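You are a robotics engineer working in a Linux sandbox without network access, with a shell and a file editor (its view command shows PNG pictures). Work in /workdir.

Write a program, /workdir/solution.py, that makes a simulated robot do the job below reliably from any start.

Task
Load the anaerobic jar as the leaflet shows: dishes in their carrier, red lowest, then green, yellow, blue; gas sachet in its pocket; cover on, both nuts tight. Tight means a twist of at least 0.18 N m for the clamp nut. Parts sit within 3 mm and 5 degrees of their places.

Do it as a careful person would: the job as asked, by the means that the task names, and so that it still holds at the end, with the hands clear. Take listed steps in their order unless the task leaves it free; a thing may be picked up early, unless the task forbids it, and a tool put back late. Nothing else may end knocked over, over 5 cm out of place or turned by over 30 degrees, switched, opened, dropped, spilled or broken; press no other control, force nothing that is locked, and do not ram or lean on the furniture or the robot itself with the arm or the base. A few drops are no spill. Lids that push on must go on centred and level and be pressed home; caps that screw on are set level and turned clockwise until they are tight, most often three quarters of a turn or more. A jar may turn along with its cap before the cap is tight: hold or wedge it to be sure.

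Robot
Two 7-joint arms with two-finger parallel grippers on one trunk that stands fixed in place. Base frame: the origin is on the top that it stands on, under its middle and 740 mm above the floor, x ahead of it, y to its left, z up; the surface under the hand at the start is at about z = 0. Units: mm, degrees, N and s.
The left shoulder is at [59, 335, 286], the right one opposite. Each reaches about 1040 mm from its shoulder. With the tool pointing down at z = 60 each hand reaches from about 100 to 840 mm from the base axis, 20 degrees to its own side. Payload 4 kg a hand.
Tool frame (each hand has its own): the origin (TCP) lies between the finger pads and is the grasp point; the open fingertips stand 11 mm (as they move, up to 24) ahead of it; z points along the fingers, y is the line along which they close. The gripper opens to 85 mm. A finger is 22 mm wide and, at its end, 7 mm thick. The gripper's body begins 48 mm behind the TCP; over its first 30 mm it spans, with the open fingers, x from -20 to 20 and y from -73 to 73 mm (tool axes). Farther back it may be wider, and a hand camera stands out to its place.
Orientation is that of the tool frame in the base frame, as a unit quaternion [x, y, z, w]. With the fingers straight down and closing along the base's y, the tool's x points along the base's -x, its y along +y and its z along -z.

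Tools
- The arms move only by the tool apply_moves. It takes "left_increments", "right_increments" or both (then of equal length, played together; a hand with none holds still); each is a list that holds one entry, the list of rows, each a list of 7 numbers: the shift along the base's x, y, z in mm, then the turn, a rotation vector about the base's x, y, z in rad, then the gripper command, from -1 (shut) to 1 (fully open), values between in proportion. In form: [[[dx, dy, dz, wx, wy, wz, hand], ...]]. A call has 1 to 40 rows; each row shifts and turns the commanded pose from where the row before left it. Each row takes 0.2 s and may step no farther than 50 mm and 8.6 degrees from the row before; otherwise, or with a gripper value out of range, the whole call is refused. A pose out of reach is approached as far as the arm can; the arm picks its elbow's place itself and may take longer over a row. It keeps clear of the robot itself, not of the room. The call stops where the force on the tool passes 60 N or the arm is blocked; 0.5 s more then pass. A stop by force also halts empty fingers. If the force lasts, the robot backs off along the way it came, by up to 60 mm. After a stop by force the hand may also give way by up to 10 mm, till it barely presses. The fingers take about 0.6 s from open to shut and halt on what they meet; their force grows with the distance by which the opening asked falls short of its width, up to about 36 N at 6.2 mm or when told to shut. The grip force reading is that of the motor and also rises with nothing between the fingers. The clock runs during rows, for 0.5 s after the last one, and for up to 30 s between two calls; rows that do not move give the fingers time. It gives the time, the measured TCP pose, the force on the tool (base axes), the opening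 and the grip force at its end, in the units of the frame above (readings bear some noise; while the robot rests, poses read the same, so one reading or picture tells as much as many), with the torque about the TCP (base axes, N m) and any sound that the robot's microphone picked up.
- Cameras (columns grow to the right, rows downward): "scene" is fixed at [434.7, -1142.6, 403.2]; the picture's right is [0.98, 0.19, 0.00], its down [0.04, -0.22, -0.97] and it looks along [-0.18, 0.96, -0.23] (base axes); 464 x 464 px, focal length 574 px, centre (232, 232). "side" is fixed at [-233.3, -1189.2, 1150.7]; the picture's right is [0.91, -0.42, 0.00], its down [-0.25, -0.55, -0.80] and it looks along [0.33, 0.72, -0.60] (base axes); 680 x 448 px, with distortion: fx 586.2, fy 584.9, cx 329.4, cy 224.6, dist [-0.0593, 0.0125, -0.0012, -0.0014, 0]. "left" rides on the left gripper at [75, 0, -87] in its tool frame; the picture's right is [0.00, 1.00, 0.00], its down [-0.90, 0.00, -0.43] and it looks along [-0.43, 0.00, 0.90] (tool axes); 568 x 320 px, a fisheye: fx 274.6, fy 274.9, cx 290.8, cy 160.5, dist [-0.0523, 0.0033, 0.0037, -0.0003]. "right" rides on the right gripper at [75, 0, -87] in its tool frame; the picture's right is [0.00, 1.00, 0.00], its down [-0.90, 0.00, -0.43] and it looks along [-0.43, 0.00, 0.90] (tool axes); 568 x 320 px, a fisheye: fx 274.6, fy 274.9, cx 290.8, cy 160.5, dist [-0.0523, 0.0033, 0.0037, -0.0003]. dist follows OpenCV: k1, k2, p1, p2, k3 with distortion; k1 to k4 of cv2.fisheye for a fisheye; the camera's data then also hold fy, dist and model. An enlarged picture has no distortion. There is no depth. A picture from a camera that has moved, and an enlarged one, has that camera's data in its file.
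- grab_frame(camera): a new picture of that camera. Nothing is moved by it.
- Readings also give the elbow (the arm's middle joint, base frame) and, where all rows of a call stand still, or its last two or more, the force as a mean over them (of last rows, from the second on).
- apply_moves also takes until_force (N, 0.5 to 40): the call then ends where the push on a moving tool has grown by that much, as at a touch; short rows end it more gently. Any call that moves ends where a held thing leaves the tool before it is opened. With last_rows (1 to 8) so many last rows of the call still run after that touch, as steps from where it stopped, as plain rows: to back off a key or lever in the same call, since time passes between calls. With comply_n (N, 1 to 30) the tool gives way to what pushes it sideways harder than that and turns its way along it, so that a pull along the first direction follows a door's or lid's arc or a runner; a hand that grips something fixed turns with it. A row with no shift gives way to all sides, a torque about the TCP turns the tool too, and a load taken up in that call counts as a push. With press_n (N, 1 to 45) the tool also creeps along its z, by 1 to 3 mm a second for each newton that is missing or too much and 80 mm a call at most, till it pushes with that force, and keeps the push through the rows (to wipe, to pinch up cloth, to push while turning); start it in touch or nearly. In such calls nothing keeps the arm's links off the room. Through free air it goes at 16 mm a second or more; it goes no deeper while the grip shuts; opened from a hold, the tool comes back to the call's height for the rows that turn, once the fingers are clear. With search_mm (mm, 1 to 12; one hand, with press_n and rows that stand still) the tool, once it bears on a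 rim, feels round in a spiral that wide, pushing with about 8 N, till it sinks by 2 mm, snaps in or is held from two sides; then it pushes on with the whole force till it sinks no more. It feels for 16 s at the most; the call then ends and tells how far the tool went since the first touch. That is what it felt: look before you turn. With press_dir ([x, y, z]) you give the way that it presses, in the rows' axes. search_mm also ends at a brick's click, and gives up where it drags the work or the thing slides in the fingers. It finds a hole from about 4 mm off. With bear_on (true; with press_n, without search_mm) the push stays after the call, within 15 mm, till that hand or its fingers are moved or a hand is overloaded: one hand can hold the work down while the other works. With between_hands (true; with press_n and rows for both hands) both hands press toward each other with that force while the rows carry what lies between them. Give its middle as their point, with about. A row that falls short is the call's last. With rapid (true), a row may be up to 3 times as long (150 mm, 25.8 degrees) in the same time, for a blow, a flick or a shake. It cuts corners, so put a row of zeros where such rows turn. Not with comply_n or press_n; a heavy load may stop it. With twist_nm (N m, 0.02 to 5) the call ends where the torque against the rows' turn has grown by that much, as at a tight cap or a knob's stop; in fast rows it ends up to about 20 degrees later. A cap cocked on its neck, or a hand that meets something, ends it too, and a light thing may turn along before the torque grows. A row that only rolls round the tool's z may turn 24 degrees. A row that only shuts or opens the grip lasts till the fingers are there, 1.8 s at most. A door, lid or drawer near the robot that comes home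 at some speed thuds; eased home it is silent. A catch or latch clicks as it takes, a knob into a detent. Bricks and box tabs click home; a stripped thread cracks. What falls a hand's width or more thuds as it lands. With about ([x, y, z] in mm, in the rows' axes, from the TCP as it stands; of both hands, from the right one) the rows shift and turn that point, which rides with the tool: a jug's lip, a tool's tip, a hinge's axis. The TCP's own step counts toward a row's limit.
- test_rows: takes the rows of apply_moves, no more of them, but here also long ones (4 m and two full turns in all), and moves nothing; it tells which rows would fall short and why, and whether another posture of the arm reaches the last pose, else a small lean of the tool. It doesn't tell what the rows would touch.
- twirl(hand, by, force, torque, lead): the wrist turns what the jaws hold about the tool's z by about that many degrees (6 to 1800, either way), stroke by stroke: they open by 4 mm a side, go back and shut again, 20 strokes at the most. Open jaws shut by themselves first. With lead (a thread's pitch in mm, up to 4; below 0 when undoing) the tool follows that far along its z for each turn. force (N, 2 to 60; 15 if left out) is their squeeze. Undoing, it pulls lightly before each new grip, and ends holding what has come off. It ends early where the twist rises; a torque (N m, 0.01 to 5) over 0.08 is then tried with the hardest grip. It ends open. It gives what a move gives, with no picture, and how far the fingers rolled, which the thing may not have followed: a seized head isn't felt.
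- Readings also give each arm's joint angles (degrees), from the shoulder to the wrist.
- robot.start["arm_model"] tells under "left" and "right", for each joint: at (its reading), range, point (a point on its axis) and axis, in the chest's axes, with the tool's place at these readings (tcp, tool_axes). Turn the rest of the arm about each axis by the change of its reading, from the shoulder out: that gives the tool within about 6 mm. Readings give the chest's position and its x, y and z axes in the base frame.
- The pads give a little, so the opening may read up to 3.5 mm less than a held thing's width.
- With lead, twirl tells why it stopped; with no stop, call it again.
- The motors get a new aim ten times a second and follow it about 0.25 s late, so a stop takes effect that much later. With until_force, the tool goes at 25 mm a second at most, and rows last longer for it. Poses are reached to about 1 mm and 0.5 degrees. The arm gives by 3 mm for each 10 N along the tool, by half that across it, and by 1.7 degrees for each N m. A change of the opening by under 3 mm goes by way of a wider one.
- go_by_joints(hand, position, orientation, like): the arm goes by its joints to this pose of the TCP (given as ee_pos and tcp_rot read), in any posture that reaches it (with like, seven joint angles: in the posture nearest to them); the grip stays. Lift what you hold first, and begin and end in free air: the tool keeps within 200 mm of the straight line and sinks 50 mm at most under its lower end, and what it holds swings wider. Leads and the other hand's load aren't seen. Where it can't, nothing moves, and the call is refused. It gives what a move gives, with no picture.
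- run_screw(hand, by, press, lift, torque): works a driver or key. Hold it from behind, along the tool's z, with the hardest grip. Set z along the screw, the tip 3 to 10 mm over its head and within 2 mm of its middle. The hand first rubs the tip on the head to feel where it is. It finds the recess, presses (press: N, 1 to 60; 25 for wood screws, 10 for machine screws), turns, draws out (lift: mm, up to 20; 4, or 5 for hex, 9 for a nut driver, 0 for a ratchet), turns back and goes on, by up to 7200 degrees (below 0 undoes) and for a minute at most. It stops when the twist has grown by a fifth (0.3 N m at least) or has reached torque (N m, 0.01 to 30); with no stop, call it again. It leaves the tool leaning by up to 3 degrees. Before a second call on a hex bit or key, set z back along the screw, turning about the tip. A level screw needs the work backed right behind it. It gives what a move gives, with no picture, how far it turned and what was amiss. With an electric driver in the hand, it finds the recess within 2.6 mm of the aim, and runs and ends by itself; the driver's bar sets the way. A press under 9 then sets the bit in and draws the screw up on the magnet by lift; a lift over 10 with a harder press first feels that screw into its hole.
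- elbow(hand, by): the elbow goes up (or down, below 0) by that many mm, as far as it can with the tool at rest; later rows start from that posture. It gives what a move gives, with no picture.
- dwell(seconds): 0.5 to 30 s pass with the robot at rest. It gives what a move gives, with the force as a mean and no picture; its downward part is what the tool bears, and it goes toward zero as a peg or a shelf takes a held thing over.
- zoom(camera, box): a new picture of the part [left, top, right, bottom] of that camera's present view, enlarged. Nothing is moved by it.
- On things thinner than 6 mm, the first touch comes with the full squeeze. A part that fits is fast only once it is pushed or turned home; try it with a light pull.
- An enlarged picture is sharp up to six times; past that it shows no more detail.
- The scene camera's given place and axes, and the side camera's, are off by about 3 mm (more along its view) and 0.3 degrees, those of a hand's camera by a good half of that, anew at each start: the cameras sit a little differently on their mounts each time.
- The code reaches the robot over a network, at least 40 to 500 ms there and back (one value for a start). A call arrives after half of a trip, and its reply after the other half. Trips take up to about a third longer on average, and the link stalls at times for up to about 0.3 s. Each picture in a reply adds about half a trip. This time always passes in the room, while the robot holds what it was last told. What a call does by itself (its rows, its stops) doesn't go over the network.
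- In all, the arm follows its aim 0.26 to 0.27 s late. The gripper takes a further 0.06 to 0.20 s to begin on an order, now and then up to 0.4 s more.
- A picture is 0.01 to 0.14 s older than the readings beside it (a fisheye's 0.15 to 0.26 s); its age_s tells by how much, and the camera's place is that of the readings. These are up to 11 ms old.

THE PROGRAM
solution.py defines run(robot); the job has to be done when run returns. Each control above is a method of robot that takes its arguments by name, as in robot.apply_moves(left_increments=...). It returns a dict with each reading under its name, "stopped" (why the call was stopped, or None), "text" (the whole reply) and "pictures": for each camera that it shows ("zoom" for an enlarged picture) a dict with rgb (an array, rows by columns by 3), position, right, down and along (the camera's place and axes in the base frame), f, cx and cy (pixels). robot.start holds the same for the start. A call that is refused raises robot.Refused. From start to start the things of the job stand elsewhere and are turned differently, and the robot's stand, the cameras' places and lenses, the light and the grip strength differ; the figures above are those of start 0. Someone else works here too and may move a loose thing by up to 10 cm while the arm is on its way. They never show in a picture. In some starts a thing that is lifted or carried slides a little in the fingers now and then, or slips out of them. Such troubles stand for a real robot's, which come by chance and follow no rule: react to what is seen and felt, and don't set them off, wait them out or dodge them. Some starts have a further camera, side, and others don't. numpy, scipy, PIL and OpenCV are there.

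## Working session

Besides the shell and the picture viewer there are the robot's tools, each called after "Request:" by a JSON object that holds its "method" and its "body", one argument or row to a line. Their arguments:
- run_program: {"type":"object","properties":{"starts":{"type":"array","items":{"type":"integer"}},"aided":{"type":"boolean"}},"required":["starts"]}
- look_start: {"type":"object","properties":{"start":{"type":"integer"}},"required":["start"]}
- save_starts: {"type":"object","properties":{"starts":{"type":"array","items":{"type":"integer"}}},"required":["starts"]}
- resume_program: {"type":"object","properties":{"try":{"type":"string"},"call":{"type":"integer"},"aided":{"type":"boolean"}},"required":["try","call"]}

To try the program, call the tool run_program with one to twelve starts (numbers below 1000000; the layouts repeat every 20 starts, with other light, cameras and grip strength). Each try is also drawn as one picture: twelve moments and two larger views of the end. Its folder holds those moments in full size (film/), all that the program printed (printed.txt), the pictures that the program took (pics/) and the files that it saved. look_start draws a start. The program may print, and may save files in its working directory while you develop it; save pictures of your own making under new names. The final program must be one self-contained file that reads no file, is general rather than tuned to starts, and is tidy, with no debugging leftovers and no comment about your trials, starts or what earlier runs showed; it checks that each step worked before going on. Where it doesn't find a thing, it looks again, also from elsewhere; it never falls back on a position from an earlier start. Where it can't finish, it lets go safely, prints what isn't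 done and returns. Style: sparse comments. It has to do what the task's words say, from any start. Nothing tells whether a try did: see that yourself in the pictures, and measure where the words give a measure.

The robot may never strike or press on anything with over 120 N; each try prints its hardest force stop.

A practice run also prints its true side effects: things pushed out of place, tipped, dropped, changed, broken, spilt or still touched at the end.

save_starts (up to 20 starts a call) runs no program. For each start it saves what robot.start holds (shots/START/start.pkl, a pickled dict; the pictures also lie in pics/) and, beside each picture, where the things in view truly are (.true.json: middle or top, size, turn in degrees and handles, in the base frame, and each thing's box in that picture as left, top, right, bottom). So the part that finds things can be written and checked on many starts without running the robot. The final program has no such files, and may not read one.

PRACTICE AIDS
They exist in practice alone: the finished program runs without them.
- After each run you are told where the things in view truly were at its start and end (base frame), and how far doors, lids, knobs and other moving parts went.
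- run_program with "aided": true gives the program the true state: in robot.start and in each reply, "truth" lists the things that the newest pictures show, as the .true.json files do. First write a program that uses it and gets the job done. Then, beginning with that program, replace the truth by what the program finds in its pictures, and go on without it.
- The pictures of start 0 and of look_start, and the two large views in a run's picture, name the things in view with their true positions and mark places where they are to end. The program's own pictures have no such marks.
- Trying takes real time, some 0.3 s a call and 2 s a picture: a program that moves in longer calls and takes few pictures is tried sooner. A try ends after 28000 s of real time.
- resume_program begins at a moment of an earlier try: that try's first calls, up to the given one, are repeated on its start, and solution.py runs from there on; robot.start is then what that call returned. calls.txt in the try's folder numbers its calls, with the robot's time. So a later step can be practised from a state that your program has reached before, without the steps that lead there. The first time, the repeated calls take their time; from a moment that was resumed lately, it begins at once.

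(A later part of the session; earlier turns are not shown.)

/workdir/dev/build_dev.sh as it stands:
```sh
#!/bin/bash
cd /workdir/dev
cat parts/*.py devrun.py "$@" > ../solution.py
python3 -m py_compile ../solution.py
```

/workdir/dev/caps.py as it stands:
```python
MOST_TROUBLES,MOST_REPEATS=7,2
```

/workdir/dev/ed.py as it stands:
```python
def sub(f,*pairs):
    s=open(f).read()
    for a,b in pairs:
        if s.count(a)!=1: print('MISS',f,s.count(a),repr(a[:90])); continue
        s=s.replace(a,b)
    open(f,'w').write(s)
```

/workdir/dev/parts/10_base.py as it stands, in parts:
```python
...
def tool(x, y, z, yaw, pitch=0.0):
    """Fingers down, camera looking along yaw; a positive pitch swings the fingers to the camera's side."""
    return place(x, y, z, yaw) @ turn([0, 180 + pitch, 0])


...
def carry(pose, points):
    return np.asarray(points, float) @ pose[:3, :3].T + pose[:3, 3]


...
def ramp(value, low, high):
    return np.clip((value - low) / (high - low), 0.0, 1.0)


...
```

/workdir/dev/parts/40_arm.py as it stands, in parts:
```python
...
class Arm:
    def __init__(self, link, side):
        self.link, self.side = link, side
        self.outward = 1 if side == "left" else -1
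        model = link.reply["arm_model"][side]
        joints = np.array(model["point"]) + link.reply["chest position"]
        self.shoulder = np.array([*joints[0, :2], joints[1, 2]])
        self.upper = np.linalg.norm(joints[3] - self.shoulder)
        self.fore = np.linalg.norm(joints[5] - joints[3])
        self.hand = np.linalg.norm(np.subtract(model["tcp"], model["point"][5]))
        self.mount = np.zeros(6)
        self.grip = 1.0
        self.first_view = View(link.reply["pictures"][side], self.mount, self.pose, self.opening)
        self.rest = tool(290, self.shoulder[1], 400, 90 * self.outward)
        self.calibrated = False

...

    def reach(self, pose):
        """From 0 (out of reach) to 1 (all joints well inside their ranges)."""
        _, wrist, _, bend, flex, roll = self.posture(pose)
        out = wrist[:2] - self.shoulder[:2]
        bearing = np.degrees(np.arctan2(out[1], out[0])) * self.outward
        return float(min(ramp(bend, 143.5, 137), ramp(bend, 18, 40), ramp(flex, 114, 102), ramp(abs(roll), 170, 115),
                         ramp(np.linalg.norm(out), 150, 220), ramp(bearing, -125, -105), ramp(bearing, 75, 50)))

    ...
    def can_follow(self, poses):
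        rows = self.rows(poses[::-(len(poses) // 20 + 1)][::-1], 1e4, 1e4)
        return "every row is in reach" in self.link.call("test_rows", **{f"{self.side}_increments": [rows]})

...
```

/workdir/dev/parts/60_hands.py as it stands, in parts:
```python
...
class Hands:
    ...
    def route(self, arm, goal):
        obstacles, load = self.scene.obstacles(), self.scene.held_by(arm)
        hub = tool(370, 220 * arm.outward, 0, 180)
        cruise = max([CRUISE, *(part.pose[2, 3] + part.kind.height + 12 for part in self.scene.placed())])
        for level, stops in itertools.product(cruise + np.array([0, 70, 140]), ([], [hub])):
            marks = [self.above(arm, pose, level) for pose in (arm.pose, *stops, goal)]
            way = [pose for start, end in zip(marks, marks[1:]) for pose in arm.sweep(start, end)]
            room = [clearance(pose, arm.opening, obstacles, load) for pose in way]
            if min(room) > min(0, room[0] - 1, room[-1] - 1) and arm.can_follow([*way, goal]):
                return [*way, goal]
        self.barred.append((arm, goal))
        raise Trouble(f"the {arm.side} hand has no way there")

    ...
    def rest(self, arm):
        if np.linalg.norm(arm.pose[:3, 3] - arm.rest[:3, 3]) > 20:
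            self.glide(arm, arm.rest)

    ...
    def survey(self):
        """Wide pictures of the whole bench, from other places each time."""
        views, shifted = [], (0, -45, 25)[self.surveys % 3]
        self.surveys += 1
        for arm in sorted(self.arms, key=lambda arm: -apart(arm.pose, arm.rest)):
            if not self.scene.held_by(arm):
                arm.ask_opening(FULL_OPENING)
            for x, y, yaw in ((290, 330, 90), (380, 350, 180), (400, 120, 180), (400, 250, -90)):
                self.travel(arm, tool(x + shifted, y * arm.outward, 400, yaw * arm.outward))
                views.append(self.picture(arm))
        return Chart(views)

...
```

View /workdir/runs/019_start44/film.png

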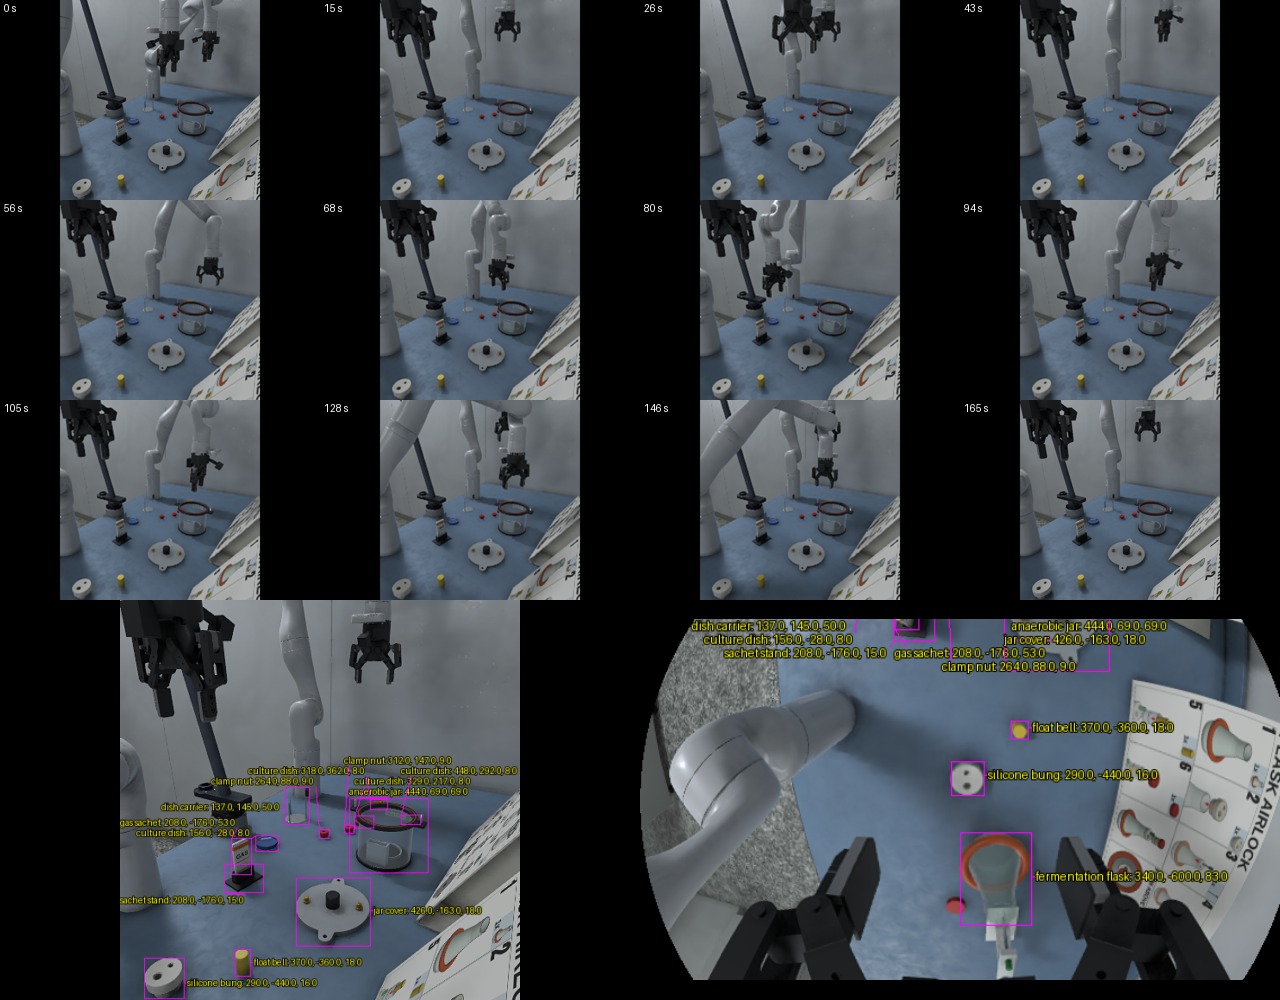

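```bash
cd /workdir/dev; python3 - <<'E'
from ed import sub
sub('parts/40_arm.py',
("self.rest = tool(290, self.shoulder[1], 400, 90 * self.outward)","self.rest = tool(280, 400 * self.outward, 400, 90 * self.outward)"),
('''    def reach(self, pose):
        """From 0 (out of reach) to 1 (all joints well inside their ranges)."""
''','''    def leeway(self, pose):
        """From 0 (too near to the other hand at rest) to 1."""
        points = carry(pose, [(0, 0, -100), (0, 0, -self.hand)])[:, :2]
        return ramp(np.linalg.norm(points - self.rest[:2, 3] * [1, -1], axis=1).min(), 195, 250)

    def reach(self, pose):
        """From 0 (out of reach) to 1 (all joints well inside their ranges)."""
'''),
('''ramp(np.linalg.norm(out), 150, 220), ramp(bearing, -125, -105), ramp(bearing, 75, 50)))''',
 '''ramp(np.linalg.norm(out), 150, 220), ramp(bearing, -125, -105), ramp(bearing, 75, 50), self.leeway(pose)))'''))
sub('parts/60_hands.py',
('''            if min(room) > min(0, room[0] - 1, room[-1] - 1) and arm.can_follow([*way, goal]):''',
'''            free = min(room) > min(0, room[0] - 1, room[-1] - 1) and (stops or all(map(arm.leeway, way)))
            if free and arm.can_follow([*way, goal]):'''),
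("((290, 330, 90), (380, 350, 180)","((280, 400, 90), (380, 350, 180)"))
E
cat mock.py; cat parts/45_survey.py
```

```text
import sys,pickle,json,os,time,random,numpy as np
from scipy.spatial.transform import Rotation as R
os.makedirs(f'/tmp/mock{os.getpid()}',exist_ok=True); os.chdir(f'/tmp/mock{os.getpid()}')
G={}; exec(compile(open('/workdir/solution.py').read(),'solution.py','exec'),G)
globals().update({k:G[k] for k in 'place inverse apart yaw_of carry drum Part at_height'.split()})
TRUTH=json.load(open('/workdir/dev/truth.json')); CHAOS=float(os.environ.get('CHAOS',0))
NAMES={'jar':'jar','carrier':'carrier','red dish':'red','green dish':'green','yellow dish':'yellow','blue dish':'blue','sachet stand':'sachet','cover':'cover','first nut':'nut1','second nut':'nut2'}
W=dict(dish=56.2,carrier=10.9,sachet=39.9,cover=27.9,nut=26)
class Hand:
    def __init__(s,m,side): s.m,s.side=m,side
    @property
    def pose(s):
        T=np.eye(4); T[:3,3]=s.m.s[s.side+'_ee_pos']; T[:3,:3]=R.from_quat(s.m.s[s.side+'_tcp_rot']).as_matrix(); return T
class Mock:
    class Refused(Exception): pass
    def __init__(s,i):
        s.start=pickle.load(open(f'/workdir/shots/{i%20}/start.pkl','rb')); s.s={k:v for k,v in s.start.items() if k not in('pictures','arm_model')}; s.pics=0; s.T=T=TRUTH[str(i%20)]
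        s.w=G['Scene']([]); s.by={p.name:p for p in s.w.parts}; s.hands={k:Hand(s,k) for k in('left','right')}; s.rng=random.Random(i); s.thread={}; s.events=[]
        for n,k in NAMES.items(): s.by[n].offset=place(*T[k][:2],0,T[k][2])
    def support(s,p):
        w=s.w; P=p.pose; best=(0,None)
        if p in w.dishes and apart(P,w.carrier.pose)<9: best=(w.carrier.pose[2,3]+3+15*len(w.riders(w.carrier)),w.carrier)
        if p is w.sachet and apart(P,w.stand.pose)<5: best=(5,w.stand)
        if apart(P,w.jar.pose)<90: best=(136.3 if p in w.nuts else 118 if p is w.cover else 8,w.jar)
        return best
    def drop(s,p):
        z,h=s.support(p); P=p.pose; p.holder=None; p.offset=place(*P[:2,3],z,yaw_of(P)); p.pass_to(h)
        if p in s.w.nuts and h: s.thread[p]=133.5; p.offset[2,3]=133.5
    def apply_moves(s,**k):
        stop=t0=None
        for side,h in s.hands.items():
            rows=k.get(side+'_increments',[[]])[0]; assert len(rows)<=40
            for r in rows:
                assert np.linalg.norm(r[:3])<=50 and np.degrees(np.linalg.norm(r[3:6]))<=(24 if not any(r[:2]) else 8.6) and abs(r[6])<=1,r
                s.s[side+'_ee_pos']=list(np.add(s.s[side+'_ee_pos'],r[:3])); s.s[side+'_tcp_rot']=list((R.from_rotvec(r[3:6])*R.from_quat(s.s[side+'_tcp_rot'])).as_quat())
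                s.s['time']+=max(0.2,np.linalg.norm(r[:3])/25 if 'until_force' in k else 0); s.s[side+'_wrist_torque']=[0,0,0]
                p=next((p for p in s.w.parts if p.holder is h),None)
                if r[6]>-1:
                    s.s[side+'_width']=(r[6]+1)*42.5
                    if p: s.drop(p)
                elif not p:
                    c=[q for q in s.w.parts if q.kind.grips and min(np.linalg.norm((q.pose@g.pose-h.pose)[:3,3]) for g in q.kind.grips[:12])<13]
                    s.s[side+'_width']=W[c[-1].name.split()[-1]] if c else 0
                    if c and c[-1] in s.thread:
                        n=c[-1]; s.thread[n]+=np.degrees(r[5])/360; n.offset=at_height(n.offset@place(yaw=np.degrees(r[5])),max(127,s.thread[n])); tq=max(0,127-s.thread[n])*2; t0=tq if t0 is None else t0; s.s[side+'_wrist_torque']=[0,0,tq]
                        if tq-t0>k.get('twist_nm',9): stop='twist'; break
                    elif c: c[-1].pass_to(h)
                elif r[2]<0 and 'until_force' in k and p.pose[2,3]<s.support(p)[0]:
                    s.s[side+'_ee_pos'][2]+=s.support(p)[0]-p.pose[2,3]; stop='force'; break
                elif r[2]>10 and p is not s.w.sachet and s.rng.random()<CHAOS*0.04 and s.support(p)[1] is None:
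                    s.drop(p); s.s[side+'_width']=0; stop='left'; s.events.append('slip '+p.name); break
            if len(rows)>8 and s.rng.random()<CHAOS*0.02:
                p=s.rng.choice([p for p in s.w.parts if p.holder is None])
                for _ in range(30):
                    P=place(s.rng.uniform(-70,70),s.rng.uniform(-70,70))@p.pose@place(yaw=s.rng.uniform(-30,30))
                    if 120<P[0,3]<470 and abs(P[1,3])<300 and all(apart(P,q.pose)>q.kind.radius+p.kind.radius+25 for q in s.w.parts if q is not p and q.holder is None): p.offset=P; s.events.append('moved '+p.name); break
            s.s[side+'_ft_force']=[0,0,k.get('press_n',0)]
        s.s['time']+=0.8; return s.reply(stop)
    def reply(s,stop=None):
        for a in s.job.arms: s.s[a.side+'_elbow']=a.posture(s.hands[a.side].pose)[0]
        return dict(s.s,stopped=stop)
    def go_by_joints(s,hand,position,orientation,like): s.s[hand+'_ee_pos']=position; s.s[hand+'_tcp_rot']=orientation; s.s['time']+=4; return s.reply()
    def elbow(s,**k): return s.reply()
    def test_rows(s,**k): return {'every row is in reach':1}
    def zoom(s,camera,box=(0,0,5,5)):
        s.pics+=1; assert 0<=box[0]<box[2]<=568 and 0<=box[1]<box[3]<=320,box
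        T=s.hands[camera].pose; p=dict(rgb=np.zeros((8,8,3)),position=T[:3,:3]@[75,0,-87]+T[:3,3],right=T[:3,1],down=T[:3,:3]@[-.9024,0,-.4309],along=T[:3,:3]@[-.4309,0,.9024],f=300,cx=284,cy=284)
        return {'pictures':{'zoom':p,camera:p}}
    grab_frame=zoom
def match(self,view,part,spread,turned,free=None,bare=False):
    self.scene.shape(part,bare)(np.array([50.,60,200]))
    if part.name=='stud': return True
    for q in m.w.parts:
        if q.kind is part.kind and np.linalg.norm((q.pose-part.pose)[:3,3])<spread+3:
            P=min(q.twins(q.pose),key=lambda t:abs(G['wrap'](yaw_of(t)-yaw_of(part.pose))))
            if abs(G['wrap'](yaw_of(P)-yaw_of(part.pose)))<turned+6: self.scene.note_place(part,P); return True
    return False
class Chart:
    def __init__(s,v): pass
    def candidates(s,signs,lift=0): return [(1.0,place(*p.pose[:2,3]+[2,-3])) for p in m.w.parts if p.kind.signs and p.kind.signs[0]==signs[0] and abs(p.pose[2,3]-lift)<6]
    def surroundings(s,parts):
        pts=[drum(r,330,at) for at,r in G['ROBOT_COLUMNS']]
        if 'leaflet' in m.T: pts.append(carry(place(*m.T['leaflet'][:2],0,m.T['leaflet'][2]),[(x,-99+150*t,15+265*t) for x in np.arange(-215,216,10) for t in np.linspace(0,1,30)]))
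        return np.vstack(pts)
G['Hands'].match=match; G['Chart']=Chart; G['fit']=lambda v,e,p,*a,**k:(p,0.9); G['keep']=lambda *a:0
init=G['Job'].__init__
def ini(self,robot): init(self,robot); robot.job=self
G['Job'].__init__=ini
for i in map(int,sys.argv[1:]):
    m=Mock(i); t=time.time(); print('==',i); G['run'](m); L=open('log.txt').read(); os.system(f'cp log.txt /tmp/mocklog{i}.txt')
    ok=all(d.holder is m.w.carrier and abs(yaw_of(d.offset))<3 for d in m.w.dishes) and all(p.holder is m.w.jar for p in (m.w.carrier,m.w.sachet,m.w.cover,*m.w.nuts)) and all(v<126.9 for v in m.thread.values())
    print('  ',ok,round(m.s['time']),'s',m.pics,'pics',m.job.link.count,'calls',L.count('detour'),'detours',L.count('carrier first'),round(time.time()-t),m.events)
# ---------------------------------------------------------------- the bench from above

SHADES = ("bench", "red", "green", "yellow", "blue", "plain", "dark", "printed")
ROBOT_COLUMNS = [((0, 0), 45), ((60, 332), 55), ((60, -332), 55)]


def shades(view):
    """For each pixel, from 0 to 1, how much it has of each shade; colours are taken against the bench's."""
    logs = np.log(cv2.GaussianBlur(view.rgb, (0, 0), 0.7) + 8)
    pixels = view.project(box_points((120, -400, 0), (520, 450, 0), 15))
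    logs -= np.median(view.sample(pixels, logs)[view.sees(pixels)], axis=0)
    warm, cool, light = logs[..., 0] - logs[..., 1], logs[..., 2] - logs[..., 1], logs.mean(-1)
    colours = [ramp(np.hypot(warm, cool), 0.13, 0.08) * ramp(light, -1.1, -0.9),
               ramp(warm, 0.2, 0.4) * ramp(cool, -0.45, -0.3), ramp(warm, 0.05, -0.08) * ramp(cool, -0.12, -0.22),
               ramp(warm, 0.05, 0.15) * ramp(cool, -0.22, -0.4), ramp(cool, 0.05, 0.14)]
    plain = 1 - np.max(colours, axis=0)
    grain = cv2.GaussianBlur(np.abs(light - cv2.GaussianBlur(light, (0, 0), 3)), (0, 0), 6)
    return np.dstack([*colours, plain, plain * ramp(light, -0.3, -0.6), plain * ramp(grain, 0.02, 0.04)]).astype(np.float32)


class Chart:
    """Wide pictures of the bench, laid over each other at any height."""

    CELL = 3.0

    def __init__(self, views):
        self.layers = [(view, shades(view)) for view in views]
        self.cells = np.stack(np.mgrid[0:720:self.CELL, -540:630:self.CELL, 0:1], -1)[:, :, 0]
        self.levels = {}

    def votes(self, points):
        """How many pictures show each point, and how many of them in each shade."""
        seen, total = 0, 0
        for view, image in self.layers:
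            pixels = view.project(points)
            sees = view.sees(pixels)[..., None]
            seen, total = seen + sees, total + sees * view.sample(pixels, image)
        return seen, total

    def ring(self, shade, z, inner, outer):
        """Round every cell, the share of a ring at that height that has the shade."""
        if z not in self.levels:
            seen, total = self.votes(self.cells + [0, 0, z])
            self.levels[z] = total / np.maximum(seen, 1)
        reach = int(outer / self.CELL) + 1
        radius = np.hypot(*np.mgrid[-reach:reach + 1, -reach:reach + 1]) * self.CELL
        kernel = (radius >= inner) & (radius <= outer)
        return cv2.filter2D(self.levels[z][..., SHADES.index(shade)], -1, kernel / kernel.sum())

    def candidates(self, signs, lift=0.0):
        """Scores and places where the rings have the shares that the signs ask for, the best first."""
        score = np.prod([0.02 + ramp(self.ring(shade, z + lift, inner, outer), none, full)
                         for shade, z, inner, outer, none, full in signs], axis=0)
        smooth = ndimage.gaussian_filter(score, 1.0)
        peaks = (smooth == ndimage.maximum_filter(smooth, 11)) & (score > 0.04)
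        found = [(float(value), place(*cell)) for value, cell in zip(score[peaks], self.cells[peaks])]
        found = [entry for entry in found if all(apart(entry[1], place(*at)) > radius + 12 for at, radius in ROBOT_COLUMNS)]
        return sorted(found, key=lambda entry: -entry[0])

    def surroundings(self, parts):
        """Points on whatever else stands on the bench, as high as the pictures leave room for."""
        cells = self.cells[::3, ::3]
        heights = np.arange(0.0, 331, 15)
        seen, total = self.votes(cells[:, :, None] + heights[:, None] * [0, 0, 1])
        solid = np.cumprod(total[..., SHADES.index("bench")] < np.maximum(0.8, 0.3 * seen[..., 0]), axis=2)
        for part in parts:
            solid[np.linalg.norm(cells[..., :2] - part.pose[:2, 3], axis=-1) < part.kind.radius + 12] = 0
        solid[~ndimage.binary_opening(solid[..., 0], np.ones((2, 2)))] = 0
        top = 15.0 * solid.sum(2)

        # A leaflet leans back from its lower edge.
        printed = total[:, :, 1, SHADES.index("printed")] / np.maximum(seen[:, :, 1, 0], 1) > 0.3
        wide = ndimage.binary_opening(printed & (top > 0), np.ones((9, 9)))
        paper = ndimage.binary_dilation(wide, iterations=6, mask=top > 0)
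        inward = cells[:, :, None, :2] - unit(cells[:, :, None, :2]) * np.arange(0, 200, 9)[:, None]
        index = np.rint((inward - cells[0, 0, :2]) / (3 * self.CELL)).astype(int)
        depth = 9.0 * np.cumprod(top[index[..., 0], index[..., 1]] > 0, axis=2).sum(2)
        top = np.where(paper, np.minimum(top, 1.75 * depth), top)
        self.top, self.paper = top, paper  #dev

        lowest = ndimage.minimum_filter(top, 3)
        i, j, k = np.nonzero((heights <= top[..., None]) & (heights > lowest[..., None] - 15) & (top[..., None] > 0))
        return np.vstack([cells[i, j] + heights[k, None] * [0, 0, 1], *[drum(radius, 330, at) for at, radius in ROBOT_COLUMNS]])
```

```bash
cd /workdir/dev; python3 - <<'E'
from ed import sub
sub('parts/60_hands.py',("((280, 400, 90), (380, 350, 180)","((290, 330, 90), (380, 350, 180)"))
E
./build_dev.sh caps.py; (timeout 550 python3 mock.py 0 1 2 3 4 5 6 7 8 9 > /tmp/m1.txt 2>&1 &  timeout 550 python3 mock.py 10 11 12 13 14 15 16 17 18 19 > /tmp/m2.txt 2>&1; wait); cat /tmp/m1.txt /tmp/m2.txt | cut -c1-200 | paste - - -
```

```text
== 0	The jar is loaded and closed.	   True 880 s 74 pics 562 calls 3 detours 0 8 []
== 1	The jar is loaded and closed.	   True 879 s 72 pics 554 calls 2 detours 0 8 []
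== 2	The jar is loaded and closed.	   True 909 s 74 pics 575 calls 3 detours 0 11 []
== 3	The jar is loaded and closed.	   True 838 s 70 pics 533 calls 1 detours 0 8 []
== 4	The jar is loaded and closed.	   True 919 s 74 pics 577 calls 3 detours 0 8 []
== 5	The jar is loaded and closed.	   True 860 s 72 pics 546 calls 2 detours 0 9 []
== 6	The jar is loaded and closed.	   True 922 s 74 pics 576 calls 2 detours 1 10 []
== 7	The jar is loaded and closed.	   True 901 s 74 pics 567 calls 3 detours 0 11 []
== 8	The jar is loaded and closed.	   True 938 s 76 pics 590 calls 4 detours 0 11 []
== 9	The jar is loaded and closed.	   True 853 s 70 pics 540 calls 1 detours 0 8 []
== 10	The jar is loaded and closed.	   True 856 s 70 pics 538 calls 1 detours 0 7 []
== 11	The jar is loaded and closed.	   True 882 s 74 pics 562 calls 3 detours 0 9 []
== 12	The jar is loaded and closed.	   True 831 s 70 pics 533 calls 1 detours 0 7 []
== 13	The jar is loaded and closed.	   True 915 s 76 pics 584 calls 4 detours 0 9 []
== 14	The jar is loaded and closed.	   True 880 s 70 pics 547 calls 0 detours 1 8 []
== 15	The jar is loaded and closed.	   True 919 s 74 pics 576 calls 3 detours 0 8 []
== 16	The jar is loaded and closed.	   True 851 s 72 pics 547 calls 2 detours 0 7 []
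== 17	The jar is loaded and closed.	   True 920 s 76 pics 581 calls 4 detours 0 9 []
== 18	The jar is loaded and closed.	   True 805 s 70 pics 523 calls 1 detours 0 7 []
== 19	The jar is loaded and closed.	   True 795 s 68 pics 513 calls 0 detours 0 6 []
```

Request:
{"method": "run_program", "body": {
  "starts": [45]
}}

```text
start 45: the program ran to its end; ended at 1105 s after 590 calls; force stops 0; side effects: none; picture: runs/020_start45/film.png
truly, at the start (base frame, mm): anaerobic jar middle [349.0, 13.0, 69.0], turned -84.0 degrees; dish carrier middle [163.0, 176.0, 50.0], turned 143.0 degrees; culture dish middle [202.0, 317.0, 8.0], turned 160.0 degrees; culture dish middle [491.0, 144.0, 8.0], turned 72.0 degrees; culture dish middle [179.0, 18.0, 8.0], turned -155.0 degrees; culture dish middle [289.0, -203.0, 8.0], turned -100.0 degrees; gas sachet middle [251.0, -308.0, 53.0], turned -118.0 degrees; jar cover middle [449.0, -294.0, 18.0], turned -84.0 degrees; clamp nut middle [271.0, 170.0, 9.0], turned -96.0 degrees; clamp nut middle [94.0, 9.0, 9.0], turned -84.0 degrees; jar leaflet middle [707.0, -26.0, 133.0], turned -96.0 degrees; sachet stand middle [251.0, -308.0, 15.0], turned -118.0 degrees; float bell middle [370.0, -460.0, 18.0], turned -90.0 degrees
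truly, at the end (base frame, mm): anaerobic jar middle [350.0, 14.0, 69.0], turned -85.0 degrees; dish carrier middle [339.0, 15.0, 58.0], turned -85.0 degrees; culture dish middle [335.0, 14.0, 19.0], turned -85.0 degrees; culture dish middle [335.0, 14.0, 33.0], turned -85.0 degrees; culture dish middle [334.0, 14.0, 48.0], turned -85.0 degrees; culture dish middle [336.0, 14.0, 63.0], turned -85.0 degrees; gas sachet middle [389.0, 18.0, 56.0], turned 94.0 degrees; jar cover middle [351.0, 14.0, 136.0], turned -85.0 degrees; clamp nut middle [357.0, -69.0, 136.0], turned -160.0 degrees; clamp nut middle [343.0, 97.0, 136.0], turned 110.0 degrees; float bell middle [370.0, -460.0, 18.0], turned -90.0 degrees; sachet stand middle [251.0, -308.0, 15.0], turned -118.0 degrees; silicone bung middle [290.0, -540.0, 16.0], turned -90.0 degrees
Trying again: the sachet has been moved.
Trying again: the sachet did not come to its seat.
The jar is loaded and closed.
```

```bash
cd /workdir; grep -vE " at \[|lower|guesses|truth" runs/020_start45/log.txt | cut -c1-200 | sed -n '18,400p' | grep -vE "match (red|green|yellow|blue|carrier)|grip at|closed"
```

```text
[83 125s]    elbow right [-54.46, 57.72, -9.86] -> [-40.2, 41.57, -5.26] roll -107.31
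[89 139s] match jar pic 22 [349.47, 14.23, 4.55, -84.39, 0.0] share 0.96 [0.96, 0.95, 0.96, 0.95] was [348.89, 12.8, 0.0, -84.59, 0.0]
[93 144s] match jar pic 23 [347.8, 12.83, 4.73, -84.38, 0.0] share 0.94 [0.94, 0.94, 0.94, 0.29] was [349.47, 14.23, 0.0, -84.39, 0.0]
[97 150s] match jar pic 24 [349.87, 12.03, 4.77, -84.31, 0.0] share 0.96 [0.96, 0.96, 0.96, 0.96] was [347.8, 12.83, 0.0, -84.38, 0.0]
[97 150s] calibrated left [-0.95, -1.17, 4.21, 0.17, -0.07, -0.02] [349.02, 13.05, 0.0, -84.35, 0.0] 0.98
[97 150s] plan red dish -1.0 None
[97 150s] detour 0.62 ('left', -28) [380.0, 200.0, 0.0, -150.0, 0.0]
[99 154s]    elbow left [-59.64, -71.1, -15.24] -> [-11.25, -11.65, -1.88] roll 75.94
[109 173s] in hand red dish pic 26 moved [-0.73, 0.47, -0.39] [0.04, 0.26, 0.06] share 0.98
[113 180s]    STOP apply_moves stopped in row 4 (left hand): the force on the tool changed by as much as was asked; the commanded pose now li
[115 184s] plan red dish 0.72 ('right', 0)
[120 194s]    elbow right [-13.6, -104.8, -9.45] -> [-13.48, -72.36, -6.76] roll 107.63
[134 220s] in hand red dish pic 29 moved [-0.09, 0.34, 0.02] [0.01, 0.01, -0.03] share 1.0
[141 235s]    STOP apply_moves stopped in row 7 (right hand): the force on the tool changed by as much as was asked; the commanded pose now l
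[141 235s] left red dish 0.08
[145 240s] seated red dish [0.15, -1.32, 0.0, 0.17, 0.0]
[145 240s] plan green dish 0.85 ('right', 0)
[155 256s]    elbow right [-66.73, 63.26, -23.64] -> [-11.73, 8.27, -1.81] roll -66.23
[160 265s] in hand green dish pic 33 moved [-0.43, 0.23, 0.11] [-0.12, -0.21, 0.21] share 0.96
[167 279s]    STOP apply_moves stopped in row 7 (right hand): the force on the tool changed by as much as was asked; the commanded pose now l
[167 279s] left green dish -0.01
[171 285s] seated green dish [0.06, -1.1, 0.0, 0.55, 0.0]
[171 285s] plan yellow dish 0.89 ('right', 0)
[185 307s] in hand yellow dish pic 37 moved [-0.2, 0.32, -0.22] [-0.06, -0.05, -0.04] share 1.0
[192 320s]    STOP apply_moves stopped in row 9 (right hand): the force on the tool changed by as much as was asked; the commanded pose now l
[192 320s] left yellow dish -0.08
[196 326s] seated yellow dish [0.42, -1.23, 0.0, 0.42, 0.0]
[196 326s] plan blue dish 0.52 ('right', 0)
[212 354s] in hand blue dish pic 41 moved [-0.25, 0.58, -0.19] [0.12, -0.25, -0.24] share 0.99
[219 367s]    STOP apply_moves stopped in row 8 (right hand): the force on the tool changed by as much as was asked; the commanded pose now l
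[219 367s] left blue dish -0.4
[223 372s] seated blue dish [0.52, -0.71, 0.0, 0.48, 0.0]
[223 372s] plan carrier 0.93 ('right', 0)
[236 395s] match jar pic 44 [349.11, 12.81, 0.0, -84.51, 0.0] share 0.98 [0.98, 0.98, 0.98, 0.3] was [349.02, 13.05, 0.0, -84.35, 0.0]
[239 398s] in hand carrier pic 45 moved [-0.05, -0.06, 0.13] [0.09, 0.12, 0.65] share 0.97
[244 410s]    STOP apply_moves stopped in row 5 (right hand): the force on the tool changed by as much as was asked; the commanded pose now l
[244 410s] left carrier 0.17
[248 415s] match jar pic 46 [348.7, 12.39, 0.0, -84.55, 0.0] share 0.75 [0.75, 0.75, 0.25, 0.75] was [349.11, 12.81, 0.0, -84.51, 0.0]
[248 415s] seated carrier [-1.97, 0.57, 0.0, -0.27, 0.0]
[248 415s] plan sachet 0.7 ('right', -14)
[252 424s] match sachet pic 47 [256.05, -299.33, 5.0, 62.36, 0.0] share 0.5 [0.41, 0.5, 0.41, 0.32] was [258.16, -295.92, 5.0, 62.44, 0.0]
[255 428s] match sachet pic 48 [256.95, -298.64, 5.0, 62.36, 0.0] share 0.48 [0.42, 0.48, 0.42, 0.33] was [258.16, -295.92, 5.0, 62.44, 0.0]
[258 431s] match sachet pic 49 [254.03, -303.73, 5.0, 62.12, 0.0] share 0.7 [0.52, 0.7, 0.53, 0.51] was [258.16, -295.92, 5.0, 62.44, 0.0]
Trying again: the sachet has been moved.
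[261 437s] plan sachet 0.7 ('right', -14)
[264 440s] match sachet pic 50 [251.05, -309.03, 5.0, 62.12, 0.0] share 0.94 [0.55, 0.94, 0.62, 0.53] was [254.03, -303.73, 5.0, 62.12, 0.0]
[273 455s] match jar pic 51 [348.95, 12.63, 0.0, -84.56, 0.0] share 0.9 [0.9, 0.89, 0.47, 0.9] was [348.7, 12.39, 0.0, -84.55, 0.0]
[276 458s] in hand sachet pic 52 moved [-2.33, 0.04, 1.27] [-0.1, 0.45, -0.27] share 0.99
[281 469s]    STOP apply_moves stopped in row 7 (right hand): the force on the tool changed by as much as was asked; the commanded pose now l
[281 469s] left sachet 28.94
Trying again: the sachet did not come to its seat.
[286 481s] match jar pic 53 [348.95, 12.88, 0.0, -84.64, 0.0] share 0.85 [0.84, 0.85, 0.84, 0.21] was [348.95, 12.63, 0.0, -84.56, 0.0]
[289 484s] in hand sachet pic 54 moved [-1.3, -1.2, 2.5] [-0.08, 0.71, 0.11] share 0.96
[295 499s]    STOP apply_moves stopped in row 10 (right hand): the force on the tool changed by as much as was asked; the commanded pose now 
[295 499s] left sachet -3.14
[299 504s] match jar pic 55 [348.86, 12.74, 0.0, -84.63, 0.0] share 0.78 [0.78, 0.78, 0.77, 0.22] was [348.95, 12.88, 0.0, -84.64, 0.0]
[299 504s] match sachet pic 55 [386.61, 17.54, 8.0, -85.01, 0.0] share 0.69 [0.69, 0.68, 0.45, 0.38] was [387.69, 16.39, 8.0, -84.63, 0.0]
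[299 504s] seated sachet [-1.24, -0.97, 0.0, -0.38, 0.0]
[299 504s] plan cover 1.0 ('right', 0)
[303 514s] match cover pic 56 [449.4, -294.22, 0.0, -83.77, 0.0] share 0.81 [0.8, 0.81, 0.35, 0.36] was [450.74, -291.63, 0.0, -83.73, 0.0]
[311 528s] match jar pic 57 [349.84, 12.78, 0.0, -85.24, 0.0] share 0.63 [0.62, 0.63, 0.39, 0.25] was [348.86, 12.74, 0.0, -84.63, 0.0]
[314 531s] in hand cover pic 58 moved [-0.48, 0.1, -0.96] [0.12, 0.17, 0.03] share 0.89
[324 544s]    STOP apply_moves stopped in row 7 (right hand): the force on the tool changed by as much as was asked; the commanded pose now l
[324 544s] left cover 1.06
[328 549s] match jar pic 59 [349.92, 13.01, 0.0, -84.96, 0.0] share 0.73 [0.73, 0.73, 0.16, 0.28] was [349.84, 12.78, 0.0, -85.24, 0.0]
[328 549s] match cover pic 59 [349.86, 12.99, 118.0, -84.98, 0.0] share 0.77 [0.76, 0.77, 0.67, 0.76] was [349.92, 13.01, 118.0, -84.96, 0.0]
[328 549s] seated cover [0.02, -0.06, 0.0, -0.02, 0.0]
[328 549s] plan first nut -1.0 None
[328 549s] detour 0.78 ('left', -14) [160.0, 0.0, 0.0, 0.0, 0.0]
[335 566s] match first nut pic 60 [92.7, 8.86, 0.0, 126.1, 0.0] share 0.98 [0.98, 0.98, 0.98, 0.98] was [93.27, 7.59, 0.0, 126.44, 0.0]
[342 576s]    elbow left [76.1, 24.34, -11.12] -> [58.7, 16.39, -5.05] roll 41.7
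[344 581s]    elbow left [72.29, 11.76, -9.38] -> [34.29, 5.97, -0.26] roll 4.93
[346 585s] in hand first nut pic 61 moved [-0.01, -0.48, -0.28] [-0.01, -0.58, -0.7] share 1.0
[349 591s]    STOP apply_moves stopped in row 5 (left hand): the force on the tool changed by as much as was asked; the commanded pose now li
[351 593s] plan first nut 0.89 ('left', 0)
[354 599s] match first nut pic 62 [158.74, -0.66, 0.0, 6.15, 0.0] share 0.96 [0.96, 0.96, 0.96, 0.89] was [160.0, 0.0, 0.0, -0.0, 0.0]
[362 612s] match jar pic 63 [350.14, 13.19, 0.0, -84.76, 0.0] share 0.99 [0.99, 0.99, 0.21, 0.97] was [349.92, 13.01, 0.0, -84.96, 0.0]
[365 616s] match stud pic 64 [341.66, 96.51, 127.0, 5.24, 0.0] share 0.99 [0.65, 0.99, 0.75, 0.65] was [342.56, 95.85, 127.0, 5.24, 0.0]
[369 622s] in hand first nut pic 65 moved [-1.63, 0.1, -0.03] [0.03, -0.07, -0.56] share 0.99
[377 632s]    STOP apply_moves stopped in row 6 (left hand): the force on the tool changed by as much as was asked; the commanded pose now li
[377 632s] left first nut 9.53
[378 639s] first stroke [340.06, 97.7, 133.42, -84.68, 0.46] [-0.1, 0.6, -1.1] [0.15, 0.02, -0.02]
[382 644s] match first nut pic 66 [340.14, 97.43, 133.81, -84.81, 0.34] share 0.97 [0.97, 0.97, 0.74, 0.74] was [340.22, 97.41, 134.52, -84.57, 0.34]
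[384 651s]    elbow left [-105.23, -220.52, -102.71] -> [-42.54, -62.33, -8.64] roll 120.96
[387 659s] screw 6.1 turned 240 [341.8, 96.8, 163.6, 20.39, 0.32] 24.1 [1.4, 5.2, 1.0] [0.15, 0.03, 0.03]
[390 668s]    elbow left [-111.63, -210.17, -100.91] -> [-36.02, -43.66, -3.19] roll 120.36
[393 675s] screw 5.5 turned 240 [340.2, 97.5, 163.0, 20.15, 0.36] 25.7 [-1.0, 3.9, 2.0] [0.07, 0.0, 0.02]
[396 684s]    elbow left [-114.2, -224.54, -116.05] -> [-7.14, -9.71, -0.18] roll 120.03
[399 690s] screw 4.8 turned 241 [339.6, 98.8, 161.9, 20.15, 0.26] 26.1 [-3.5, 1.4, 3.4] [-0.02, -0.04, -0.01]
[402 700s]    elbow left [-113.74, -233.27, -119.88] -> [-36.2, -51.27, -7.21] roll 120.5
[405 707s] screw 4.1 turned 240 [340.8, 98.1, 162.2, 20.73, 0.26] 24.0 [-0.6, 2.4, -0.9] [0.1, 0.06, 0.03]
[408 715s]    elbow left [-107.26, -199.36, -87.0] -> [-22.56, -28.4, -0.59] roll 119.26
[411 722s] screw 3.5 turned 240 [339.4, 98.7, 161.2, 20.15, 0.26] 25.4 [-1.2, 3.7, 1.7] [0.0, -0.05, 0.02]
[414 731s]    elbow left [-110.28, -244.01, -139.76] -> [-34.73, -52.7, -5.74] roll 119.75
[417 738s] screw 2.8 turned 240 [341.7, 98.0, 161.0, 20.62, 0.36] 25.5 [0.0, 6.2, 1.2] [0.17, 0.03, 0.02]
[420 747s]    elbow left [-110.1, -211.33, -98.23] -> [-34.11, -48.83, -5.67] roll 120.14
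[423 754s] screw 2.1 turned 240 [340.5, 98.2, 160.2, 20.39, 0.11] 23.9 [0.2, 5.3, 0.9] [-0.03, 0.03, 0.01]
[426 763s]    elbow left [-110.89, -219.36, -107.85] -> [-32.6, -36.68, -6.79] roll 120.25
[429 769s] screw 1.5 turned 240 [340.5, 98.7, 158.9, 20.28, 0.16] 25.6 [-0.8, 4.7, 0.7] [0.02, 0.07, 0.0]
[432 777s]    elbow left [-108.76, -202.07, -90.51] -> [-41.38, -55.61, -8.06] roll 120.47
[435 784s]    STOP apply_moves stopped in row 17 (left hand): the torque grew by the amount asked; the commanded pose is now the measured one
[435 784s] screw 1.0 turned 187 [339.3, 99.5, 158.5, 72.75, 0.26] 25.6 [-1.8, -0.1, 0.5] [-0.01, 0.02, -0.07]
[437 787s] plan second nut 0.74 ('right', 0)
[444 802s] match second nut pic 67 [271.07, 169.77, 0.0, -5.73, 0.0] share 0.98 [0.98, 0.98, 0.98, 0.98] was [271.88, 169.04, 0.0, -5.47, 0.0]
[452 814s] match jar pic 68 [348.72, 16.36, 0.0, -83.7, 0.0] share 0.92 [0.91, 0.91, 0.92, 0.39] was [350.14, 13.19, 0.0, -84.76, 0.0]
[455 818s] match stud pic 69 [357.41, -67.09, 127.0, -83.7, 0.0] share 0.91 [0.68, 0.91, 0.69, 0.71] was [357.83, -66.13, 127.0, -83.7, 0.0]
[458 821s] in hand second nut pic 70 moved [-0.46, 0.24, -0.42] [-0.0, 0.13, 0.9] share 1.0
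[466 832s]    STOP apply_moves stopped in row 5 (right hand): the force on the tool changed by as much as was asked; the commanded pose now l
[466 832s] left second nut 7.32
[467 838s] first stroke [358.84, -66.59, 133.62, 86.56, 0.27] [2.2, 1.4, 1.5] [-0.05, 0.09, 0.06]
[471 843s] match second nut pic 71 [359.0, -67.29, 133.4, 79.91, 0.27] share 0.99 [0.99, 0.99, 0.99, 0.72] was [357.64, -67.49, 132.52, 86.56, 0.27]
[473 851s]    elbow right [234.88, -140.18, -151.84] -> [47.63, -49.66, -6.84] roll 119.86
[476 858s] screw 5.7 turned 240 [359.8, -68.0, 162.6, 101.28, 0.16] 25.6 [-3.7, -0.8, 1.8] [0.0, -0.01, 0.07]
[479 867s]    elbow right [211.59, -146.38, -131.01] -> [32.65, -33.17, -3.01] roll 119.94
[482 873s] screw 5.1 turned 240 [360.5, -68.7, 163.2, 101.28, 0.49] 25.4 [0.3, -7.2, 2.6] [-0.18, -0.06, -0.03]
[485 882s]    elbow right [224.53, -148.8, -146.99] -> [28.19, -31.71, -1.34] roll 120.14
[488 889s] screw 4.4 turned 241 [359.4, -70.4, 162.5, 101.12, 0.51] 24.0 [0.0, -6.7, 3.2] [-0.08, 0.03, 0.04]
[491 899s]    elbow right [238.11, -152.44, -166.76] -> [31.6, -29.88, -4.23] roll 120.9
[494 905s] screw 3.7 turned 240 [360.1, -69.4, 160.4, 100.87, 0.32] 25.7 [-1.6, -6.2, 2.4] [-0.07, 0.01, 0.0]
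[497 914s]    elbow right [202.23, -144.53, -121.68] -> [37.93, -38.24, -6.64] roll 120.29
[500 921s] screw 3.1 turned 241 [359.0, -69.6, 161.4, 101.2, 0.49] 25.8 [0.4, -6.7, 2.4] [-0.1, 0.03, 0.02]
[503 929s]    elbow right [216.09, -147.63, -145.06] -> [49.87, -47.82, -7.69] roll 120.72
[506 936s] screw 2.4 turned 240 [359.2, -69.0, 160.3, 101.03, 0.11] 23.9 [0.4, -4.8, 1.7] [-0.11, 0.11, 0.01]
[509 945s]    elbow right [240.75, -148.55, -171.88] -> [39.62, -39.89, -5.68] roll 120.06
[512 951s] screw 1.7 turned 241 [360.0, -68.7, 160.5, 100.55, 0.36] 25.7 [-1.0, -6.1, -0.5] [-0.15, -0.06, 0.03]
[515 960s]    elbow right [200.08, -147.04, -122.6] -> [44.9, -43.49, -8.49] roll 121.77
[518 968s]    STOP apply_moves stopped in row 20 (right hand): the torque grew by the amount asked; the commanded pose is now the measured on
[518 968s] screw 1.1 turned 238 [358.5, -69.7, 158.9, 103.4, 0.23] 25.7 [0.2, -2.1, -0.8] [-0.02, -0.11, -0.09]
[523 974s] match jar pic 72 [350.72, 14.43, 0.0, -85.56, 0.0] share 0.74 [0.74, 0.74, 0.56, 0.43] was [348.72, 16.36, 0.0, -83.7, 0.0]
[523 974s] pair_hands [0.89, 0.87, 0.91]
[523 974s] pair left [341.89, 98.8, 157.1, -150.0, 0.0] [342.55, -48.59, 153.15, 94.43, 35.0]
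[531 990s] match first nut pic 73 [341.78, 96.44, 128.26, 51.2, 0.0] share 1.0 [1.0, 1.0, 1.0, 0.67] was [341.89, 98.8, 127.95, 56.96, 0.0]
[533 993s]    elbow right [-13.48, -109.17, -11.54] -> [-12.1, -83.07, -4.92] roll 107.43
[536 1004s]    STOP apply_moves stopped in row 6 (right hand): the force on the tool changed by as much as was asked; the commanded pose now l
[537 1006s] hold [342.0, -48.4, 153.8, 94.46, 35.17] [-0.55, 0.19, 0.65] [-1.1, -1.5, 16.0]
[542 1013s] screw 1.3 turned 4 [342.5, 96.6, 157.3, -109.79, 0.36] 26.1 [0.3, -0.1, 0.3] [-0.01, 0.05, 0.3]
[549 1027s] match first nut pic 74 [342.38, 96.56, 127.88, -129.19, 0.0] share 0.99 [0.99, 0.99, 0.99, 0.29] was [341.78, 96.44, 128.25, -124.79, 0.0]
[549 1027s] tight first nut turned 5.0 height 0.88
[551 1030s]    elbow left [-40.42, -58.44, -7.29] -> [-21.21, -27.43, -2.19] roll 109.16
[553 1032s] match jar pic 75 [350.6, 14.81, 0.0, -85.43, 0.0] share 0.87 [0.87, 0.87, 0.65, 0.55] was [350.72, 14.43, 0.0, -85.56, 0.0]
[553 1032s] pair_hands [0.88, 0.86, 0.96]
[553 1032s] pair right [358.34, -69.12, 157.1, 150.0, 0.0] [332.7, 75.75, 153.15, -85.45, 35.0]
[558 1043s]    elbow right [-12.18, -74.78, -4.97] -> [-4.16, -13.63, 0.11] roll 107.06
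[562 1051s] match second nut pic 76 [357.2, -68.37, 127.96, 79.9, 0.0] share 0.97 [0.97, 0.97, 0.97, 0.68] was [358.34, -69.12, 128.07, 86.66, 0.0]
[564 1054s]    elbow left [-16.59, 108.39, -10.49] -> [-15.89, 70.79, -3.89] roll -107.5
[568 1066s]    STOP apply_moves stopped in row 6 (left hand): the force on the tool changed by as much as was asked; the commanded pose now li
[569 1068s] hold [334.3, 75.7, 154.2, -85.66, 34.99] [1.6, -0.05, 1.05] [-3.1, 2.1, 14.9]
[574 1075s] screw 0.9 turned 5 [358.0, -68.7, 158.1, -169.79, 0.36] 25.7 [0.9, 0.2, -1.7] [0.03, 0.02, -0.01]
[575 1076s] screw 0.9 turned 5 [358.0, -68.7, 158.1, -174.84, 0.36] 25.7 [0.8, 0.4, -2.1] [0.15, 0.0, 0.12]
[576 1078s] screw 0.9 turned 5 [357.7, -68.7, 158.1, -179.66, 0.36] 25.7 [2.9, -1.1, -0.5] [0.13, -0.02, 0.17]
[577 1079s] screw 0.9 turned 5 [357.1, -68.8, 158.0, 175.41, 0.57] 25.7 [1.4, -0.2, 0.2] [0.09, -0.09, 0.28]
[578 1080s] screw 0.9 turned 5 [356.9, -68.8, 158.1, 170.48, 0.51] 25.7 [-0.2, -2.3, -0.3] [0.01, 0.05, 0.29]
[579 1082s] screw 0.9 turned 5 [356.7, -68.9, 158.0, 165.18, 0.41] 25.7 [-0.4, -0.2, -0.3] [-0.02, -0.06, 0.32]
[587 1098s] match second nut pic 77 [356.08, -69.0, 128.29, 139.82, 0.0] share 1.0 [1.0, 1.0, 1.0, 0.99] was [357.2, -68.37, 127.88, 150.18, 0.0]
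[587 1098s] tight second nut turned 30.0 height 1.29
```

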